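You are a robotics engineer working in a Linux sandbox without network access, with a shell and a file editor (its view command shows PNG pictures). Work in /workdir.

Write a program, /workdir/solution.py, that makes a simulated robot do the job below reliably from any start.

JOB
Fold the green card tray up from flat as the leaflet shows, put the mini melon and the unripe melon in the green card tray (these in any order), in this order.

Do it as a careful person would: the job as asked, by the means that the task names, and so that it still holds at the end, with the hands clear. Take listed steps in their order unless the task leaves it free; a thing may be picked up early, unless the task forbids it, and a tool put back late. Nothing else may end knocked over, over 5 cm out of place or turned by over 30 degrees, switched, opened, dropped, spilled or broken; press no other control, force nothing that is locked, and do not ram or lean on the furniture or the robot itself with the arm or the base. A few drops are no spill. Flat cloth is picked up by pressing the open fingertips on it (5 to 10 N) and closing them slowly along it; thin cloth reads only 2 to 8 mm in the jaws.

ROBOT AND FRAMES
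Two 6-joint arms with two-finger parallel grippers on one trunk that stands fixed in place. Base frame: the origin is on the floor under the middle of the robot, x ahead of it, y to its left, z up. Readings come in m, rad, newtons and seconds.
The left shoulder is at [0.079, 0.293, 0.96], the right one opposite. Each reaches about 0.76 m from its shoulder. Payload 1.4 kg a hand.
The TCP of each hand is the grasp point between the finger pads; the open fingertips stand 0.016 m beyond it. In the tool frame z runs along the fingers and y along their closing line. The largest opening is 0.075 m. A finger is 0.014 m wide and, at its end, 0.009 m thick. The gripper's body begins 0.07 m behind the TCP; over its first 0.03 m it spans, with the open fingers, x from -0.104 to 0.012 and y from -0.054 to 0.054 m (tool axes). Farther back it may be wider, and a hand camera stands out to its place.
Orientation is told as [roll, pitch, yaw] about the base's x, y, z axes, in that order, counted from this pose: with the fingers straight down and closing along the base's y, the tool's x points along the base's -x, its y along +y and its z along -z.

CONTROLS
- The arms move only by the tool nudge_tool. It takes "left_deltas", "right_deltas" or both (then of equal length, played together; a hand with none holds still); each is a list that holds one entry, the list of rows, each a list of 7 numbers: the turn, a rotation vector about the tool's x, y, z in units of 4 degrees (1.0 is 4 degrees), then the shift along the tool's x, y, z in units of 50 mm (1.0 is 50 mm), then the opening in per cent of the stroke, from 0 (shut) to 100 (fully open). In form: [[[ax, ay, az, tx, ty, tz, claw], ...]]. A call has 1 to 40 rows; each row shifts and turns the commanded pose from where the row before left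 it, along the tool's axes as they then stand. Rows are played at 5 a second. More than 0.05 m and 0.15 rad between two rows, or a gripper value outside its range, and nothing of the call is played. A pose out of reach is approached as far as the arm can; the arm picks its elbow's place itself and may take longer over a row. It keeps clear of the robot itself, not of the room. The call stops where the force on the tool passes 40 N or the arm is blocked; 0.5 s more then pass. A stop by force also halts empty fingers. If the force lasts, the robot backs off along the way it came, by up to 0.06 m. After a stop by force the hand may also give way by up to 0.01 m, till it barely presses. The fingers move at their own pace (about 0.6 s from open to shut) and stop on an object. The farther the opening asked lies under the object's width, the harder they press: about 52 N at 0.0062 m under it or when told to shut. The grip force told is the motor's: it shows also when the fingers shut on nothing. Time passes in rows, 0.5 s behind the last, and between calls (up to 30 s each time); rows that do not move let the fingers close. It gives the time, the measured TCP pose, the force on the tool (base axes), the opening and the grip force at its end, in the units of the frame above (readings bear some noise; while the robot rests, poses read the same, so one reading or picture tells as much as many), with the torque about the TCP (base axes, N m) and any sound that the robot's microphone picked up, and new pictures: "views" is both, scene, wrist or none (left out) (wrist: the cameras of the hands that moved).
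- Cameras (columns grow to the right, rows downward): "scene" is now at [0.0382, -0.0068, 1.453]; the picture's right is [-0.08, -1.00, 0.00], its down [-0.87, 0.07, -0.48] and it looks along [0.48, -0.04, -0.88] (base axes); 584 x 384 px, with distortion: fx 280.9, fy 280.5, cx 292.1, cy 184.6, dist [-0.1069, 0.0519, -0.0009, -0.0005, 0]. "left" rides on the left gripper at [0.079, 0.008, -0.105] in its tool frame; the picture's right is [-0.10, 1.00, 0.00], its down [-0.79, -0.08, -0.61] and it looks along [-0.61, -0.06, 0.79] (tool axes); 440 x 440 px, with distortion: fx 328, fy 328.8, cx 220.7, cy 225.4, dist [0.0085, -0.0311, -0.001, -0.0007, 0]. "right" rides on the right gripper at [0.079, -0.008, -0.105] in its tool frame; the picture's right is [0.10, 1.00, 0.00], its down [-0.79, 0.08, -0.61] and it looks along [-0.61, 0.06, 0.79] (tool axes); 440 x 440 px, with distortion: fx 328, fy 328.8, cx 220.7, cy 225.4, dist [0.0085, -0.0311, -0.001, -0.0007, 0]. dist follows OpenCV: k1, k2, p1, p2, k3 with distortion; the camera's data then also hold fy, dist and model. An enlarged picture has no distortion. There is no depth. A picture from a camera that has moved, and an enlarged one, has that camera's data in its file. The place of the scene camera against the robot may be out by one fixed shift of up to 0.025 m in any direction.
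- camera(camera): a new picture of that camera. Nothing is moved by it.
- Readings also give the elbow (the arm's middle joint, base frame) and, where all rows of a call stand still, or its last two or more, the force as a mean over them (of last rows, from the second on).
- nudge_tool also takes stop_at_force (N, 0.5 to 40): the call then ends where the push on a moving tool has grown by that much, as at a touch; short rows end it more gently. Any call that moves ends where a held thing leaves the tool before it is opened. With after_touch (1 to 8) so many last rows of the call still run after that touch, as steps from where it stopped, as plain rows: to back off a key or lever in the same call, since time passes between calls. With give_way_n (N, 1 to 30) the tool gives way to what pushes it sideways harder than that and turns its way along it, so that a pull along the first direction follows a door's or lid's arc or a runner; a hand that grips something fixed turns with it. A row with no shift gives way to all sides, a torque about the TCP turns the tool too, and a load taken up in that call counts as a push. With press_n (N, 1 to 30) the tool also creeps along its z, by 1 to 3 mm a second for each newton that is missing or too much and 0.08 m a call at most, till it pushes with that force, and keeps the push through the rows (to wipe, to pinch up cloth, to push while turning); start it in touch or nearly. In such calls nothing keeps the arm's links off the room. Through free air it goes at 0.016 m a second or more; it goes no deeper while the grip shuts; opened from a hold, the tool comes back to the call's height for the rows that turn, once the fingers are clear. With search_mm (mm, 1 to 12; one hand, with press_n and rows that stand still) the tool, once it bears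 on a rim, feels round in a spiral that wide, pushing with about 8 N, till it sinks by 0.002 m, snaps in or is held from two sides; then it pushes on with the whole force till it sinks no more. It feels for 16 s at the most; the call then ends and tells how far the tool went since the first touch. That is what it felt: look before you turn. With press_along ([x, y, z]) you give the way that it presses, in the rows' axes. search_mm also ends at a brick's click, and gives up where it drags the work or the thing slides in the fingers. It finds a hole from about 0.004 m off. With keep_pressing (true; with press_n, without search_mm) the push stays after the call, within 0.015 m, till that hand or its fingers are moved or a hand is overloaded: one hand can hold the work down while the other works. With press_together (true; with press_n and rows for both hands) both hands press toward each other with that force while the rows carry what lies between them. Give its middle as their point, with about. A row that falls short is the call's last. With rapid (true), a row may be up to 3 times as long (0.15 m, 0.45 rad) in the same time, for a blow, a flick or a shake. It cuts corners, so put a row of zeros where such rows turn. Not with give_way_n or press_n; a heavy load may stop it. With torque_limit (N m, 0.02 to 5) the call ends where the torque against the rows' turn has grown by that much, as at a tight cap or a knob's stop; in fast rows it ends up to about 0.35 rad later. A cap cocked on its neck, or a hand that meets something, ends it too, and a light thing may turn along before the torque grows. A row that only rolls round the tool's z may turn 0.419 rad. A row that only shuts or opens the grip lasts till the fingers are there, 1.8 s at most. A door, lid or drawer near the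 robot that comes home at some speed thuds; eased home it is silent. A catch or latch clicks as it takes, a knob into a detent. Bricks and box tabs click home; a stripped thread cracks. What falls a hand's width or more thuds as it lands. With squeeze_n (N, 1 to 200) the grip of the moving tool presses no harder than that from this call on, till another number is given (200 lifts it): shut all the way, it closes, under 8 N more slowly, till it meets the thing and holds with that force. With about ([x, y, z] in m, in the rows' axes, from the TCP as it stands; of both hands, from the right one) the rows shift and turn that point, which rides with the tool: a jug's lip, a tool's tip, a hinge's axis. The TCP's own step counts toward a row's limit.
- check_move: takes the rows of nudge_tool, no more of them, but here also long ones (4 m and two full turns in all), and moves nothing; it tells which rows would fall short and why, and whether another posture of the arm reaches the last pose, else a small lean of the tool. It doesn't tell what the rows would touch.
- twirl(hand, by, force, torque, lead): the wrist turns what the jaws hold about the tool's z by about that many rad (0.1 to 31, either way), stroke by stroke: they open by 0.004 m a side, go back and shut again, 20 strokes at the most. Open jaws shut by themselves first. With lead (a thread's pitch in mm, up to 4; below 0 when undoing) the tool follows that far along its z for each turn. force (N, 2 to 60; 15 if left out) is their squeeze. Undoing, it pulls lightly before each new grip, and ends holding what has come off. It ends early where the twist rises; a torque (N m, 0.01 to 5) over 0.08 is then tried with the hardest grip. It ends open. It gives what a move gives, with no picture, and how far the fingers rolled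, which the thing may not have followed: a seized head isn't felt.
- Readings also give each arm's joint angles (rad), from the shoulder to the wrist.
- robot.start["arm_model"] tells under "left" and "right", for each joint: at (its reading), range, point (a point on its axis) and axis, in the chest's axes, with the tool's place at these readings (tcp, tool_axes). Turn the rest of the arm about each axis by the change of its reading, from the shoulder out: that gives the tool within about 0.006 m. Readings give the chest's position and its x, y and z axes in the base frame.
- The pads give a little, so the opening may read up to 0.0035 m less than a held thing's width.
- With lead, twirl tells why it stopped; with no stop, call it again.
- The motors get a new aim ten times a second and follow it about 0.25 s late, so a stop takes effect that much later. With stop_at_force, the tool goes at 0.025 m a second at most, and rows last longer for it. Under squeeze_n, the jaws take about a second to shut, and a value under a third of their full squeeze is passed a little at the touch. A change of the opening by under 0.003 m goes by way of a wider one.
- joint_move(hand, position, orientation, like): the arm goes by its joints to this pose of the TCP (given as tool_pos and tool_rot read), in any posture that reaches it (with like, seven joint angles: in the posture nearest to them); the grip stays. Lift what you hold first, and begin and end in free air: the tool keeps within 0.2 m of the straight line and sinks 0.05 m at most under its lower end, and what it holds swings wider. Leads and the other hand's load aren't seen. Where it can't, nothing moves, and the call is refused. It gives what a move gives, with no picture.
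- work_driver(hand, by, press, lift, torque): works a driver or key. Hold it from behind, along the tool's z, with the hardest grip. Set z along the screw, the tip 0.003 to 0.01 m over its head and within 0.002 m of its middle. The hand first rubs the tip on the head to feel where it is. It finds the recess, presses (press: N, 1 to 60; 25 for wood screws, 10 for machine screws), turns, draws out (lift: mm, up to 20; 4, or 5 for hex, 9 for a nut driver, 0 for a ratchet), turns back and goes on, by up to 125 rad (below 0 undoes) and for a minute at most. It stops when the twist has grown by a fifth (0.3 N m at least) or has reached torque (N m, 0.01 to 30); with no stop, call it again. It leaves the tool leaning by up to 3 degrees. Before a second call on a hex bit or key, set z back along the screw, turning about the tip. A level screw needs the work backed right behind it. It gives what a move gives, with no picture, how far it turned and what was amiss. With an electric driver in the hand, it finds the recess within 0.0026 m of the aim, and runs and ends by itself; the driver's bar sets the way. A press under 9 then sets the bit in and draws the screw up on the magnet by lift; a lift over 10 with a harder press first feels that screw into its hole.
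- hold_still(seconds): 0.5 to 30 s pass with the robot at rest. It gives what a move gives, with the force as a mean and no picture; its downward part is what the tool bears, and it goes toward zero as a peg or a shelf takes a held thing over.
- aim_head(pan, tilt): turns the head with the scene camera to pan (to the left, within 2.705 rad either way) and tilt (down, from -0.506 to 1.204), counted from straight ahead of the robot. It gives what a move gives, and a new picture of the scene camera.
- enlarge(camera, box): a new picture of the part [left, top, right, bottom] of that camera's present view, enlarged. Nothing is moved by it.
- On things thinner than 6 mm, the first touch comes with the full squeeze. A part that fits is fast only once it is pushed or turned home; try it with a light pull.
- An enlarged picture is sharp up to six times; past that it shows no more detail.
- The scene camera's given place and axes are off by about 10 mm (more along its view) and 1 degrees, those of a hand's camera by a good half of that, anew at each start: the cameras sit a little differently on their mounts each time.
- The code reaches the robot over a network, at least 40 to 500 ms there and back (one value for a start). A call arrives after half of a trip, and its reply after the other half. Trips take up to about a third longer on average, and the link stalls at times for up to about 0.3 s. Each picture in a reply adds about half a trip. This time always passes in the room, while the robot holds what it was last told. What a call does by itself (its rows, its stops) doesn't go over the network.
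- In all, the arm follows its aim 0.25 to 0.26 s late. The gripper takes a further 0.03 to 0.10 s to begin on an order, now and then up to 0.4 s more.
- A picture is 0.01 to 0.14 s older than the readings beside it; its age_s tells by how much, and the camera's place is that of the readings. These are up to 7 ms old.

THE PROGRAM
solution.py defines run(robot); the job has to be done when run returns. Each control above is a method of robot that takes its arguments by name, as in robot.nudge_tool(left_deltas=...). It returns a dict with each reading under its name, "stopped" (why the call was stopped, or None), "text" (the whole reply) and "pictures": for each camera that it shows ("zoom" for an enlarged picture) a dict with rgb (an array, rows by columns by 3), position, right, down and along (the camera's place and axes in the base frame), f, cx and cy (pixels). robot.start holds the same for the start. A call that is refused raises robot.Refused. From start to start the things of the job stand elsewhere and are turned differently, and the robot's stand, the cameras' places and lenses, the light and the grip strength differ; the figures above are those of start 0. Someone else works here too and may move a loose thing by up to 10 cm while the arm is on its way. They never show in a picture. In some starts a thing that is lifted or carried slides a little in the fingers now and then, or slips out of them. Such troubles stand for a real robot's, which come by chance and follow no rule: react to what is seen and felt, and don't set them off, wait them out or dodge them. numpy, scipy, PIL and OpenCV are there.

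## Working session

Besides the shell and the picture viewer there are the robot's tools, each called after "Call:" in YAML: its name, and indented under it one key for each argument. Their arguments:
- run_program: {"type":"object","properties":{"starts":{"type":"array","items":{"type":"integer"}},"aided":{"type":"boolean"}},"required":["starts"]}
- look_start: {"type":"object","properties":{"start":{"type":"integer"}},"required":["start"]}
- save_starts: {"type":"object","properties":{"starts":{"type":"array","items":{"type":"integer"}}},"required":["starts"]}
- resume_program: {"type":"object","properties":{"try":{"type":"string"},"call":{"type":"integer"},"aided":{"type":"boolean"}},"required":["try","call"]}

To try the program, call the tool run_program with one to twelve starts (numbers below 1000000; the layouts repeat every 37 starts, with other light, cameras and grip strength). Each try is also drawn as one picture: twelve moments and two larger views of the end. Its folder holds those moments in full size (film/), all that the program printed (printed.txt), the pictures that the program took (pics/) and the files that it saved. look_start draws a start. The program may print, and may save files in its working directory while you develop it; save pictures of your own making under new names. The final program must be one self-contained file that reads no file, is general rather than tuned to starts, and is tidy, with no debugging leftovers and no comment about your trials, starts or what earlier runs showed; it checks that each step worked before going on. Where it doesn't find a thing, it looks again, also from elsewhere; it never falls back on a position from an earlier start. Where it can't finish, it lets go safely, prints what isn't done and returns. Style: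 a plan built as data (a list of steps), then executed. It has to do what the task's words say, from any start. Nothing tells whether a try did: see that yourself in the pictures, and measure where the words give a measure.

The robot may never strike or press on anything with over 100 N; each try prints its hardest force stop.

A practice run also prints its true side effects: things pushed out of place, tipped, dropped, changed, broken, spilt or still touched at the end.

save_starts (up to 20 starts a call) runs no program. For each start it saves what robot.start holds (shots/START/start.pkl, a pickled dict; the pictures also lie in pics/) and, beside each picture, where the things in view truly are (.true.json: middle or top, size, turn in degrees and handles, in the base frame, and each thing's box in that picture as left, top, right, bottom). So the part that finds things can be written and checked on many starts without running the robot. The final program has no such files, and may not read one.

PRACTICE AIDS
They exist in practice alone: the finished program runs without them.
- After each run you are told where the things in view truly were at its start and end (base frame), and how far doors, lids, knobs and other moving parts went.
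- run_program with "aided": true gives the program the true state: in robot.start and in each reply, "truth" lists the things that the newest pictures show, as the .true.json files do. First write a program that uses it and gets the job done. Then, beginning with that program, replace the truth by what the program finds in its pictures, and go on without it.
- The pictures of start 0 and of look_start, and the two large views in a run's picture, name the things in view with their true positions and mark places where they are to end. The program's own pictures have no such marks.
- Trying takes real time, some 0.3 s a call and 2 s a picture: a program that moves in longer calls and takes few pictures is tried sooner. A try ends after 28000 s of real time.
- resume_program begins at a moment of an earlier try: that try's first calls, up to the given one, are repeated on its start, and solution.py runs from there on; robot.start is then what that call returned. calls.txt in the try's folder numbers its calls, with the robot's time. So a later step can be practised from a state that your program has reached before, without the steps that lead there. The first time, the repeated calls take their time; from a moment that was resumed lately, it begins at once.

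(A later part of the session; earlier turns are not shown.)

```bash
cd /workdir; sed -n 1,290p src/d_plan.py
```

```text
# ------------------------------------------------------------------ strokes, and postures for them

DEPTH = 0.015  # how far a fingertip reaches past the edge of the card that it pushes
ARM_GAP = 0.04  # by the balls; any nearer and the robot holds its arms apart
SHOULDER_PLATE = np.array([[-0.2, -0.47, 0.79], [0.162, 0.47, 0.875]])
MELON_LONG, MELON_WIDE = 0.0395, 0.027  # half axes
REST_LONG, REST_WIDE, REST_TOP = 0.086, 0.05, 0.004  # half sides, and thickness
EAR_AIM, ROLLED, ROLLED_BEFORE = 158, 152, 88  # degrees
SPARE_WAYPOINTS, ROLL_FORCE = 4, 4
NO_SHIFT = [(np.zeros(3), 0)]
LEADING_ROLLS = [(90, 0), (120, 0.1), (150, 0.1), (180, 0), (210, 0.1), (240, 0.1), (270, 0)]


@dataclass
class Waypoint:
    """Where the shut fingertips meet the card, the way they lead, and their push on it."""
    point: np.ndarray
    lead: np.ndarray = field(default_factory=lambda: np.zeros(3))
    force: np.ndarray = field(default_factory=lambda: np.zeros(3))

    def pose(self, R):
        return touching(self.point, R, self.lead, 2 * FINGER_THICKNESS)


@dataclass
class Pinch(Waypoint):
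    """The same for one finger, while the other stands so far outward, to back a wall from outside."""
    span: float = 0.0

    def pose(self, R):
        finger, outward = touching(self.point, R, self.lead, FINGER_THICKNESS), -self.lead
        across = R[..., 1] * each(np.sign(R[..., 1] @ outward))
        pad = finger.tip + across * FINGER_THICKNESS / 2
        corner = FINGER_WIDTH / 2 * np.abs(R[..., 0] @ outward) + DEPTH * np.maximum(R[..., 2] @ outward, 0)
        opening = np.clip((self.span + corner - (pad - self.point) @ outward) / (across @ outward), 0, FULL_OPENING)
        return Pose(finger.p + across * each(FINGER_THICKNESS + opening) / 2, R, opening)


@dataclass
class Grip(Waypoint):
    """The jaws round a point that lies at offset in the tool's axes; what they hold has turned by spin since the stroke began."""
    opening: float = 0.0
    offset: tuple = (0.0, 0.0, 0.0)
    spin: float = 0.0

    def pose(self, R):
        R = turn(UP * self.spin) @ R
        return Pose(self.point - R @ self.offset, R, np.full(R.shape[:-2], self.opening))


@dataclass
class Grasp(Grip):
    """The same round a melon with this long axis. A lower finger passes close by it, to keep off the ground."""
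    axis: np.ndarray = None

    def pose(self, R):
        width = 2 * np.sqrt(MELON_WIDE ** 2 + (MELON_LONG ** 2 - MELON_WIDE ** 2) * (R[..., 1] @ self.axis) ** 2)
        bias = np.maximum((self.opening - width) / 2 - 0.008, 0) * np.clip(R[..., 2, 1] / 0.6, -1, 1)
        return Pose(super().pose(R).p + R[..., 1] * each(bias), R, np.maximum(self.opening, width))


@dataclass
class Stroke:
    """One push on a panel, and the ways to set the hand for it, each a list of (choice, cost).

    Shifts move the whole path; leans tilt the top of the hand outward and sideways; rolls turn its camera
    side from outward, in degrees. The hand keeps clear of the trays, but for the panels that it touches.
    The toll is a further cost, of the tool's axes; the slack is the reach that the arm should have to spare.
    """
    path: list
    outward: np.ndarray
    shifts: list
    back_leans: list
    side_leans: list
    rolls: list
    trays: list
    touches: tuple = ()
    margin: float = 0.002
    toll: Callable = lambda R: 0
    slack: float = 0.015

    def options(self):
        choices = list(product(self.shifts, self.back_leans, self.side_leans, self.rolls))
        shift, back, side, roll = (np.array([choice[k][0] for choice in choices]) for k in range(4))
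        along, roll = np.cross(UP, self.outward), each(np.radians(roll))
        R = axes(-UP - each(back) * self.outward - each(side) * along, self.outward * np.cos(roll) + along * np.sin(roll))
        return R, shift, np.array([sum(cost for _, cost in choice) for choice in choices], float) + self.toll(R)

    def tolled(self, more):
        return replace(self, toll=lambda R: self.toll(R) + more(R))

    def unlike(self, tried):
        """The stroke with a toll on the tool's axes with which it has gone wrong before."""
        return self.tolled(lambda R: sum(np.maximum(1.5 - 10 * squared_turn(R, old), 0) for old in tried))

    def room_for(self, balls):
        """The least gap of each hand to the card that it should not touch."""
        return np.min([np.ones(balls.shape[:-2]), *(tray.room_for(balls[..., :HAND_END, :], ("floor", *self.touches)).min(-1) for tray in self.trays)], 0)


@dataclass
class Posture:
    """An arm's way to do a stroke: the tool's axes, and the shift of the path."""
    arm: str
    R: np.ndarray
    shift: np.ndarray
    path: list

    def shifted(self, by):
        return replace(self, shift=self.shift + by)

    def pose(self, index):
        return self.path[index].pose(self.R).shifted(self.shift)

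    def ends(self):
        return [self.pose(0), self.pose(-1)]

    def aims(self):
        return [pushing(self.arm, self.pose(index), way.force) for index, way in enumerate(self.path)]


def both_ways(*choices):
    return sorted({(s * value, cost) for value, cost in choices for s in SIDES})


def along_hinge(outward, *choices):
    return [(np.cross(UP, outward) * place, cost) for place, cost in both_ways(*choices)]


def hold_down(tray, spots, toward, trays):
    """The holding hand presses on the floor, best pointing a little toward the other hand's push."""
    return Stroke([Waypoint(tray.at(0, 0, CARD))], -toward, [(tray.way(u, v), cost) for u, v, cost in spots],
                  [(0.22, 0), (0.1, 0.5), (-0.05, 1.2)], both_ways((0, 0), (0.15, 0.3)),
                  [(roll, 0) for roll in range(0, 360, 30)], trays, margin=0.016)


def wall_hold(tray, side, trays):
    spots = [(u, -v * side, 8 * v) for u in (-0.085, -0.045, 0.0, 0.045, 0.085) for v in (0.0, 0.013, 0.026)]
    return hold_down(tray, spots, tray.way(0, side), trays)


def fold_hold(tray, side, trays):
    """The fingers' slanted side is kept out of the way of the wall as it comes over."""
    return wall_hold(tray, side, trays).tolled(lambda R: 9 * np.maximum(R[..., 0] @ tray.way(0, -side) - 0.52, 0))


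def end_hold(tray, end, trays):
    """The hand may lean far out of the other's way, and come nearer to the other end once that is closed."""
    hold = hold_down(tray, [(-end * u, 0, 60 * u * u) for u in (0, 0.04, 0.08)], tray.way(end, 0), trays)
    return replace(hold, back_leans=[*hold.back_leans, (0.33, 1.6)], margin=0.011 if tray.closed(-end) else hold.margin)


def floor_drag(tray, goal):
    """The fingertips on the floor draw the flat tray along. The soft wrist trails and the card slips, so they are sent farther."""
    start, end = tray.at(0, 0, CARD), goal.at(0, 0, CARD)
    path = [Waypoint(point) for point in (*np.linspace(start, end, 4), end + 0.1 * (end - start) + 0.032 * unit(end - start))]
    return Stroke(path, unit(end - start), [(tray.way(u, 0), abs(u) * 4) for u in (-0.08, -0.04, 0, 0.04, 0.08)],
                  [(0, 0.1), (0.14, 0), (0.27, 0.4), (-0.12, 0.7)], both_ways((0, 0), (0.14, 0.2), (0.27, 0.6)),
                  [(roll, 0) for roll in range(0, 360, 45)], [])


def swing_angle(tray):
    return np.clip(PLACE_FOR_WALLS.yaw - tray.yaw, 0, np.radians(32))


def swung(tray, share=1.0):
    """The blank, turned aslant about a spot toward its right end."""
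    turned = tray.shifted((0, 0), share * swing_angle(tray))
    return turned.shifted(tray.way(0.06, 0) - turned.way(0.06, 0))


def pin_hold(tray, trays):
    return hold_down(tray, [(u, 0, 8 * u) for u in (0, 0.04, 0.08)], tray.way(0, -1), trays)


def blank_swing(tray):
    """The fingertips push on the edge of the lifted far wall's left ear, and so turn the pinned blank."""
    start = -EAR_HINGE - 0.018, HALF_WIDTH + (WALL - 0.002) * np.cos(tray.angles["wall", 1]), 0.004
    places = [swung(tray, share) for share in np.linspace(0, 1, 9)]
    path = [Waypoint(place.at(*start), place.way(0, -1), place.way(0, -3)) for place in places]
    return Stroke(path, places[4].way(0, 1), NO_SHIFT, [(0.1, 0), (-0.05, 0.1), (-0.18, 0.5)], both_ways((0, 0), (0.2, 0.1), (0.4, 0.5)),
                  [(90, 0), (180, 0), (270, 0)], [])


def wall_carry(tray, goal, side):
    """The jaws on a standing wall slide and turn the tray; they lean inward, which leaves the crease as it is."""
    path = [Grip(tray.toward(goal, t).at(0, side * HALF_WIDTH, WALL - 0.006), spin=t * (goal.yaw - tray.yaw), opening=0.04)
            for t in np.linspace(0, 1, 9)]
    return Stroke(path, tray.way(0, side), NO_SHIFT, [(-0.08, 0), (-0.16, 0.4)], both_ways((0, 0), (0.2, 0.1), (0.4, 0.4)),
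                  [(90, 0), (270, 0)], [])


def edge_lift(tray, crease, inland):
    """The first lift of a flat panel. The fingertips press level on its cut edge, about as hard as would buckle it,
    so that little friction is needed to carry the edge up. They need either table under them or none near."""
    kind, side = crease
    if kind == "wall":
        outward, hinge, reach, presses, top = tray.way(0, side), tray.at(0, side * HALF_WIDTH), WALL, [12, 12.5, 12, 9], 50
        shifts, touches, care = along_hinge(outward, (0, 0), (0.025, 0), (0.05, 0), (0.08, 0)), (crease,), 1
    else:
        outward, hinge, reach, presses, top = tray.way(side, 0), tray.at(side * HALF_LENGTH, 0), OUTER + STRIP + INNER, [9, 5, 4, 4], 47
        shifts, touches, care = along_hinge(outward, (0, 0)), (("inner", side), ("outer", side)), 0.2
    shifts = [(shift, care * np.interp(inland(hinge + reach * outward + shift), [-0.04, -0.02, 0.01, 0.02, 0.035], [2, 3, 3, 0.8, 0]))
              for shift, _ in shifts]
    path = [Waypoint(hinge + reach * outward * np.cos(a) + UP * (reach * np.sin(a) - np.interp(a, [0.3, 1.0], [0, 0.008])), -outward,
                     UP * np.interp(a, [0, 0.15], [0, 1.5]) - outward * np.interp(a, [0, 0.35, 0.6, 1.0], presses))
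            for a in np.radians(np.linspace(0, top, 13))]
    return Stroke(path, outward, shifts, [(-0.1, 0), (-0.2, 0.8)], both_ways((0, 0), (0.13, 0.2), (0.26, 0.6)),
                  [(90, 0), (270, 0)], [tray], touches)


def wall_fold(tray, side):
    """A long wall is pushed up and on over, nearly onto the floor; the last waypoints are to spare."""
    outward, hinge, first, path = tray.way(0, side), tray.at(0, side * HALF_WIDTH), tray.angles["wall", side], []
    for a in (*np.linspace(first, np.radians(148), 20), *np.radians(148 + 4 * np.arange(1, SPARE_WAYPOINTS + 1))):
        if a < np.pi / 2:
            out, height = WALL * np.cos(a) + CARD / 2 * np.sin(a), max(0.002, WALL * np.sin(a) - np.interp(a, [1.1, 1.5], [0.018, DEPTH]))
        else:
            out, height = (WALL - DEPTH) * np.cos(a) + CARD / 2 * np.sin(a), (WALL - DEPTH) * np.sin(a) + CARD / 2 * (1 - np.cos(a))
        edgewise, across = np.interp(a, [0.6, 1.2], [7, 0]), np.interp(a - first, [0, 0.3], [0, 1]) * np.interp(a, [1.2, 1.9], [7, 9.5])
        force = UP * (across * np.cos(a) - edgewise * np.sin(a)) - outward * (edgewise * np.cos(a) + across * np.sin(a))
        path.append(Waypoint(hinge + outward * out + UP * height, -outward, force))
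    return Stroke(path, outward, along_hinge(outward, (0, 0), (0.035, 0), (0.07, 0), (0.1, 0.2)),
                  [(0.24, 0), (0.1, 0), (-0.05, 0.2), (-0.18, 0.6)], both_ways((0, 0), (0.2, 0.1), (0.4, 0.5)),
                  [(roll, cost + 0.5 * (120 < roll < 240)) for roll, cost in LEADING_ROLLS],
                  [tray, *(tray.folded({("wall", side): np.radians(angle)}) for angle in (90, 112, 132, 150))], (("wall", side), ("ear", -1, side), ("ear", 1, side)),
                  toll=lambda R: 16 * np.maximum(overhang(R, -outward) - 0.03, 0) ** 2)


def half_fold(tray, side):
    """The same only as far as upright, from where the wall springs half way back."""
    stroke = wall_fold(tray, side)
    return replace(stroke, path=stroke.path[:12], trays=stroke.trays[:2])


def ear_turn(tray, end, side):
    """An ear is taken nearly onto its long wall; one that was there before and sprang back too far is taken farther.
    The push begins low and far out, or the wall would tip and dig the ear into the flap."""
    crease, path = ("ear", end, side), []
    first = tray.degrees(*crease)
    last = EAR_AIM if first < 45 else min(EAR_AIM + (85 - first) / KEPT_SHARE, 168)
    for angle in np.linspace(first, last, int(abs(last - first) / 8) + 3):
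        radius, height = (np.interp(angle, [20, 90], values) for values in ([0.05, 0.04], [0.032, 0.047]))
        hinge, away, rising, _ = tray.folded({crease: np.radians(angle)}).panels()[crease]
        lead = unit(np.cross(UP, away)) * -end * side
        path.append(Waypoint(hinge + away * radius + rising * height - lead * CARD / 2, lead, lead * np.interp(angle - first, [0, 23], [0, 3])))
    return Stroke(path, tray.way(end, 0), NO_SHIFT, both_ways((0, 0), (0.17, 0.1), (0.34, 0.4)),
                  [(0, 0), (end * side * 0.17, 0.3), (end * side * 0.34, 1.0)],
                  [(180 - end * side * twist, abs(twist - 10) / 40) for twist in (-30, -15, 0, 15, 30, 45)], [tray], (crease, ("wall", side)))


def wall_nudge(tray, side):
    """A long wall that has sagged is pushed upright, till its ears touch the floor."""
    outward, hinge = tray.way(0, side), tray.at(0, side * HALF_WIDTH, CARD / 2)
    path = [Waypoint(hinge + (WALL - DEPTH) * UP * np.sin(a) + outward * (WALL * np.cos(a) + CARD / 2), -outward, -outward * push)
            for a, push in np.linspace((tray.angles["wall", side], 0), (np.radians(95), 3), 5)]
    return Stroke(path, outward, along_hinge(outward, (0.03, 0), (0.065, 0), (0.1, 0)), both_ways((0, 0), (0.17, 0.1), (0.34, 0.4)),
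                  both_ways((0, 0), (0.2, 0.1), (0.4, 0.5)), LEADING_ROLLS, [tray, tray.folded({("wall", side): np.radians(92)})],
                  (("wall", side), ("ear", -1, side), ("ear", 1, side)))


def flap_raise(tray, end):
    """An end flap is pushed up by its free edge until the outer wall stands against the ears."""
    outward, hinge, path = tray.way(end, 0), tray.at(end * HALF_LENGTH, 0), []
    first = np.array([tray.angles["outer", end], tray.angles["inner", end]])
    last = np.array([np.radians(92), max(first[1], np.radians(35))])
    for t in np.linspace(0, 1, 20):
        outer, inner = first + t * (last - first)
        start, rising, _, _ = tray.folded({("outer", end): outer, ("inner", end): inner}).panels()["inner", end]
        edge = start + INNER * rising
        out, height = (edge - hinge) @ outward, edge[2] - TABLE - 0.017
        if rising @ outward < 0:
            out -= 0.017 * (rising @ outward) / rising[2]
        path.append(Waypoint(hinge + outward * (out + CARD / 2) + UP * max(height, 0.0), -outward,
                             outward * -np.interp(t, [0, 0.15, 0.6], [2, 4.5, 2.5])))
    return Stroke(path, outward, NO_SHIFT, [(0.2, 0), (0.08, 0), (-0.05, 0.2), (-0.18, 0.7)],
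                  both_ways((0, 0), (0.2, 0.1), (0.4, 0.5)), LEADING_ROLLS,
                  [tray, tray.folded({("outer", end): last[0], ("inner", end): last[1]})],
                  (("outer", end), ("strip", end), ("inner", end)), toll=lambda R: 6 * np.maximum(overhang(R, -outward) - 0.03, 0) ** 2)


def roll_path(tray, end):
    """With open jaws: one finger rolls the inner wall over the ears and most of the way down, the other backs the outer wall."""
    outward, hinge, path = tray.way(end, 0), tray.at(end * HALF_LENGTH, 0), []
    first = tray.angles["outer", end], tray.angles["inner", end]
    standing = np.radians(92), max(first[1], np.radians(35))
    for outer, inner in np.vstack([np.linspace(first, standing, 8, endpoint=False), np.linspace(standing, np.radians([90, ROLLED]), 21)]):
        start, rising, _, _ = tray.folded({("outer", end): outer, ("inner", end): inner}).panels()["inner", end]
        slope = outer + inner
        face = outward * np.sin(slope) - UP * np.cos(slope)
```

```bash
cd /workdir; sed -n 291,531p src/d_plan.py
```

```text
        point = start + rising * INNER + face * CARD / 2 - (UP if slope < np.pi / 2 else rising) * 0.016
        if slope > np.pi:
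            point = point - outward * FINGER_THICKNESS - rising * np.interp(np.degrees(slope), [200, 242], [FINGER_THICKNESS, -0.003])
        span = (hinge - point) @ outward + CARD / 2 + np.interp(slope, np.radians([120, 192, 215]), [0.1, 0.04, 0])
        path.append(Pinch(point, -outward, -face * np.interp(slope, [sum(first), 2.0, 3.3, 3.8], [0, 3, 5, 0]), span))
    return path


def straddle_path(tray, end):
    """For a flap that has been rolled before: the jaws come down astride it, the outer finger stands it up,
    and the inner one draws the free edge down by friction."""
    outward, hinge = tray.way(end, 0), tray.at(end * HALF_LENGTH, 0)
    first_outer, first_inner = tray.angles["outer", end], tray.angles["inner", end]

    def extent(outer, inner):
        """How far outward the top of the outer wall and the free edge are, and how high that edge."""
        start, rising, _, _ = tray.folded({("outer", end): outer, ("inner", end): inner}).panels()["inner", end]
        edge = start + rising * INNER - hinge
        return OUTER * np.cos(outer) + CARD / 2, edge @ outward - CARD / 2, edge[2]

    def jaws(outside, inside, height):
        return Grip(hinge + outward * (outside + inside) / 2 + UP * (height + FINGERTIP[2]), opening=outside - inside)

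    top, edge, _ = extent(first_outer, first_inner)
    opening, edge_height = min(top - edge + 0.028, FULL_OPENING), extent(np.pi / 2, first_inner)[2]
    heights = [np.clip(edge_height - 0.013, 0.024, OUTER * np.sin(outer) - 0.009) for outer in (first_outer, np.pi / 2)]
    path = [jaws((top + edge + opening) / 2, (top + edge - opening) / 2, heights[0])]
    for outer, height in np.linspace((first_outer, heights[0]), (np.radians(92), heights[1]), 6)[1:]:
        top, edge, _ = extent(outer, first_inner)
        path.append(jaws(top, max(top - opening, edge - 0.01), height))
    for inner in np.arange(first_inner, np.radians(ROLLED - 8), 0.09):
        top, edge, height = extent(np.pi / 2, inner)
        path += [jaws(top, edge + 0.005, max(height - edge_height + heights[1], 0.012))] * (1 + 2 * (inner == first_inner))
    return path + [jaws(CARD / 2, -0.028, 0.024)] * 2


def flap_roll(tray, end, inland):
    """The end needs table under it, to bear the push on its tabs."""
    afresh = tray.degrees("inner", end) < ROLLED_BEFORE
    unsupported = np.interp(inland(tray.at(end * HALF_LENGTH, 0)), [0.01, 0.04], [3, 0])
    return Stroke((roll_path if afresh else straddle_path)(tray, end), tray.way(end, 0), [(np.zeros(3), unsupported)],
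                  [(0, 0), (-0.08, 0.6), (0.08, 0.6), (0.16, 1.6)], both_ways((0, 0), (0.17, 0.1), (0.34, 0.5)),
                  [(90, 0), (270, 0)], [tray.folded({("outer", end): np.pi / 2, ("inner", end): np.pi})],
                  (("outer", end), ("strip", end), ("inner", end), ("ear", end, -1), ("ear", end, 1)))


def outward_from(arm, point):
    return unit((point - ARM_BASE[arm]) * [1, 1, 0])


def melon_grasp(melon, arm, short, back):
    """The jaws close across a melon. As far as the reach requires, the hand leans, stops short, and grips back toward the near end."""
    axis, outward = heading(melon.yaw), outward_from(arm, melon.centre)
    point = melon.centre + UP * 0.002 - axis * np.sign(axis @ outward) * back
    path = [Grasp(point, opening=opening, offset=(0, 0, short + more), axis=axis)
            for more, opening in (*((more, FULL_OPENING) for more in (0.1, 0.055, 0.028, 0)), (0, 0))]
    return Stroke(path, outward, [(np.zeros(3), (short / 0.011) ** 2 + (back / 0.016) ** 2)],
                  [(-np.tan(tilt), tilt ** 2) for tilt in np.radians([0, 12, 22, 30, 36, 41, 45, 48, 51, 54, 57, 60])],
                  both_ways((0, 0), (0.25, 0.1), (0.5, 0.4)), [(roll, 0) for roll in range(0, 360, 12)], [],
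                  toll=lambda R: (R[..., 1] @ axis / 0.4) ** 2 + (R[..., 2, 1] / 0.6) ** 2, slack=0.0005)


def melon_roll(melon, arm, way, over):
    """After a look with open jaws, the shut fingers reach so far over a melon, press lightly and roll it this way;
    they stop before the tips are past its top."""
    outward = outward_from(arm, melon.centre)
    lengthwise = abs(outward @ way)
    start = melon.centre + UP * MELON_WIDE + outward * (over - 0.012 * (1 - lengthwise)) - way * (0.027 - 0.021 * lengthwise)
    end = start + way * (0.058 + (2 * over - 0.03) * lengthwise)
    path = [Grip(start + UP * 0.033, opening=FULL_OPENING, offset=(0, 0, 0.076)), Waypoint(start + UP * 0.018), Waypoint(start),
            *(Waypoint(point, force=-UP * ROLL_FORCE) for point in (start, start, end, end))]
    return Stroke(path, outward, [(np.zeros(3), 100 * (0.02 - over))], [(-np.tan(tilt), abs(tilt - 1.1)) for tilt in np.radians(np.arange(48, 77, 4))],
                  both_ways((0, 0), (0.5, 0.2)), [(roll, 0) for roll in (70, 90, 110, 250, 270, 290)], [], slack=0.002)


def melon_lay(tray, held, spin, others):
    """A held melon is laid about level and turned by spin, clear of the walls and the others, and best near an end."""
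    melon = Melon(tray.at(0, 0, CARD + MELON_WIDE + 0.003), tray.yaw + spin)
    path = [Grip(melon.centre, opening=held.width + 0.014, offset=held.offset + [0, 0, more]) for more in (0.05, 0)]
    spots = []
    for u, v in product(np.linspace(-0.075, 0.075, 9), (-0.02, 0, 0.02)):
        balls = melon.shifted(tray.way(u, v)).balls()
        room = np.min([tray.room_for(balls, ["floor"]), *(other.room_for(balls) for other in others)])
        spots.append((tray.way(u, v), 100 * max(0.018 - room, 0) + 20 * (room < 0.003) + 25 * max(0.055 - abs(u), 0) * (not others)))
    leans = [(-np.tan(held.pitch + tilt), toll) for tilt, toll in both_ways((0, 0), (0.2, 0.2), (0.4, 0.7), (0.6, 1.5), (0.85, 2.8)) if abs(held.pitch + tilt) < 1.2]
    return Stroke(path, heading(melon.yaw), spots, leans, both_ways((0, 0), (0.2, 0.3)), [(0, 0)], [tray], margin=0.008, slack=0.008)


@dataclass
class Held:
    """A melon in the jaws: where its middle is in the tool's axes, and the pitch of its long axis from the tool's x toward z."""
    name: str
    arm: str
    width: float
    offset: np.ndarray
    pitch: float


@dataclass
class Leaflet:
    """The leaflet, leaning back from the middle of its foot; give is taken off the margin that is kept from it."""
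    foot: np.ndarray
    back: np.ndarray
    give: float = 0.0

    def room_for(self, balls):
        d = balls[..., :3] - self.foot
        behind, beside, height = d @ self.back, np.abs(d @ np.cross(UP, self.back)) - 0.21, d[..., 2]
        before = np.maximum.reduce([height * 0.588 - behind * 0.809, height - 0.265, behind - 0.2, -behind])
        return np.where(np.minimum(before, beside) > 0, np.hypot(before, beside), np.maximum(before, beside)) - balls[..., 3] + self.give


@dataclass
class Melon:
    """A melon's middle, and the direction of its long axis."""
    centre: np.ndarray
    yaw: float

    def balls(self, count=3):
        along = np.linspace(-1, 1, count)
        radii = MELON_WIDE - 0.0015 * along ** 2
        return np.column_stack([self.centre + each(along * (MELON_LONG - radii[0])) * heading(self.yaw), radii])

    def shifted(self, by):
        return replace(self, centre=self.centre + by)

    def beyond_reach(self):
        """How much too far it is for a sure grip; one that points at the arm may be farther."""
        return min(length((self.centre - ARM_BASE[arm])[:2]) - 0.675 - 0.045 * (outward_from(arm, self.centre) @ heading(self.yaw)) ** 2 for arm in ARMS)

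    def room_for(self, balls):
        return np.min([length(balls[..., :3] - own[:3]) - own[3] for own in self.balls()], 0) - balls[..., 3]


class Rest(Place):
    """The loose plate on which the melons lie, each between two low rails."""

    @classmethod
    def under(cls, first, second):
        middle, apart = (first.centre + second.centre) / 2, first.centre - second.centre
        return cls(*middle[:2], np.arctan2(apart[1], apart[0])) if length(apart) < 0.13 else None

    def room_for(self, balls):
        gaps = np.abs(self.local(balls[..., :3])) - [REST_LONG, REST_WIDE, REST_TOP]
        return np.where(gaps[..., 2] > 0, gaps.max(-1), gaps[..., :2].max(-1)) - balls[..., 3]

    def bears(self, melon):
        return (np.abs(self.local(melon.centre)[:2]) < [REST_LONG, REST_WIDE]).all()


@dataclass
class Ground:
    """What a melon lies on, for fingertips that may just graze it."""
    height: float

    def room_for(self, balls):
        return 2 * (balls[..., 2] - balls[..., 3] - self.height)


def room_by_plate(points):
    return length(points - np.clip(points, *SHOULDER_PLATE))


def catches(tray):
    """Whether raised card is so near the robot that it may catch under its shoulder plate."""
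    return room_by_plate(tray.corners()).min() < 0.018


def room_in_scene(balls, obstacles):
    """The least gap of an arm to the table, the robot's shoulder plate and the things that stand about."""
    body, hand = balls[..., FINGERS_END:, :], balls[..., :HAND_END + 6, :]
    plate = room_by_plate(hand[..., :3]) - hand[..., 3] - 0.015
    gaps = [body[..., 2] - body[..., 3] - TABLE, plate, *(thing.room_for(balls) for thing in obstacles)]
    return np.min([gap.min(-1) for gap in gaps], 0)


class Postures:
    """All the ways in which an arm can do a stroke, the cheapest first; tight spots add to the cost."""

    def __init__(self, arm, stroke, obstacles):
        R, shift, cost = stroke.options()
        self.arm, self.path = arm, stroke.path
        self.keys = [self.path[i] for i in np.unique(np.linspace(0, len(self.path) - 1, 5).round().astype(int))]
        poses = [key.pose(R).shifted(shift) for key in self.keys]
        q = np.stack([joints_for(arm, pose) for pose in poses], 1)
        aims = np.stack([pushing_joints(arm, pose, key.force) for pose, key in zip(poses, self.keys)], 1)
        above = np.stack([joints_for(arm, poses[i].shifted(UP * up - self.keys[i].lead * 0.015)) for i, up in ((-1, 0.04), (0, 0.04), (0, 0.085))], 1)
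        above[:, 2] = np.where(np.isnan(above[:, 2]).any(1)[:, None], above[:, 1], above[:, 2])
        before = joints_for(arm, poses[0].shifted(-self.keys[0].lead * 0.012))[:, None]
        room = joint_room(np.hstack([q, aims, before, above[:, :2]])).min(1)
        openings = np.stack([pose.opening for pose in poses + poses[:1] * 2], 1)
        cost += np.interp(spare_reach(np.hstack([q, before])).min(1) / stroke.slack, [0.15, 0.6, 1.3], [3, 0.8, 0])
        R, shift, cost, q, aims, openings, room = (values[room > 0.03] for values in (R, shift, cost, q, np.hstack([aims, above[:, 1:]]), openings, room))
        balls = arm_balls(arm, q, openings[:, :-2])
        clear, card = room_in_scene(balls, obstacles).min(1), stroke.room_for(balls).min(1)
        cost += 4 * np.maximum(0.25 - room, 0) + 50 * np.maximum(0.03 - clear, 0) + 100 * np.maximum(stroke.margin - card, 0)
        order = [i for i in np.argsort(cost) if clear[i] > 0.008 and card[i] > stroke.margin - 0.006]
        self.R, self.shift, self.cost = R[order], shift[order], cost[order]
        self.balls = arm_balls(arm, aims[order], openings[order])

    def __len__(self):
        return len(self.cost)

    def __getitem__(self, i):
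        return Posture(self.arm, self.R[i], self.shift[i], self.path)

    def best_beside(self, spots, balls, costs, gap=ARM_GAP):
        """The best of these postures beside any of some arms that hold the tray at spots, as (cost, hold, posture).
        Twisting the tray about the spot costs, and so does crowding: the two balls that come nearest in the best pair
        so far are tried on all pairs, till the best one has no nearer balls."""
        twist = np.max([np.abs(np.cross(key.point + self.shift - spots[:, None], key.force)[..., 2]) for key in self.keys], 0)
        costs, own = each(costs) + self.cost + 3 * twist ** 2, self.balls.reshape(len(self), -1, 4)
        spare = np.full(costs.shape, 0.014)
        while (spare > 0).any():
            totals = np.where(spare > 0, costs + 30 * (0.014 - spare), np.inf)
            hold, posture = np.unravel_index(totals.argmin(), totals.shape)
            gaps = ball_gaps(balls[hold], own[posture]) - gap
            if gaps.min() > spare[hold, posture] - 1e-4:
                return totals[hold, posture], hold, posture
            theirs, ours = np.unravel_index(gaps.argmin(), gaps.shape)
            spare = np.minimum(spare, ball_gaps(balls[:, theirs], own[:, ours]) - gap)
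        return np.inf, None, None


def plan_hold(holding, stroke, obstacles):
    """The cost of the best way for one arm to hold the tray while the other does a stroke, and that hold."""
    best = np.inf, None
    for arm in ARMS:
        if (postures := Postures(arm, stroke, obstacles)) and postures.cost[0] < best[0] and (holds := Postures(OTHER[arm], holding, obstacles)):
            cost, index, _ = postures.best_beside(holds.path[0].point + holds.shift, holds.balls[:, 0], holds.cost)
            if cost < best[0]:
                best = cost, holds[index]
    return best


def plan_alone(choices, obstacles):
    """The cost of the best of some (arm, stroke) choices, for an arm that works alone, and its posture."""
    options = [postures for arm, stroke in choices if (postures := Postures(arm, stroke, obstacles))]
    return min(((postures.cost[0], postures[0]) for postures in options), key=lambda option: option[0], default=(np.inf, None))
```

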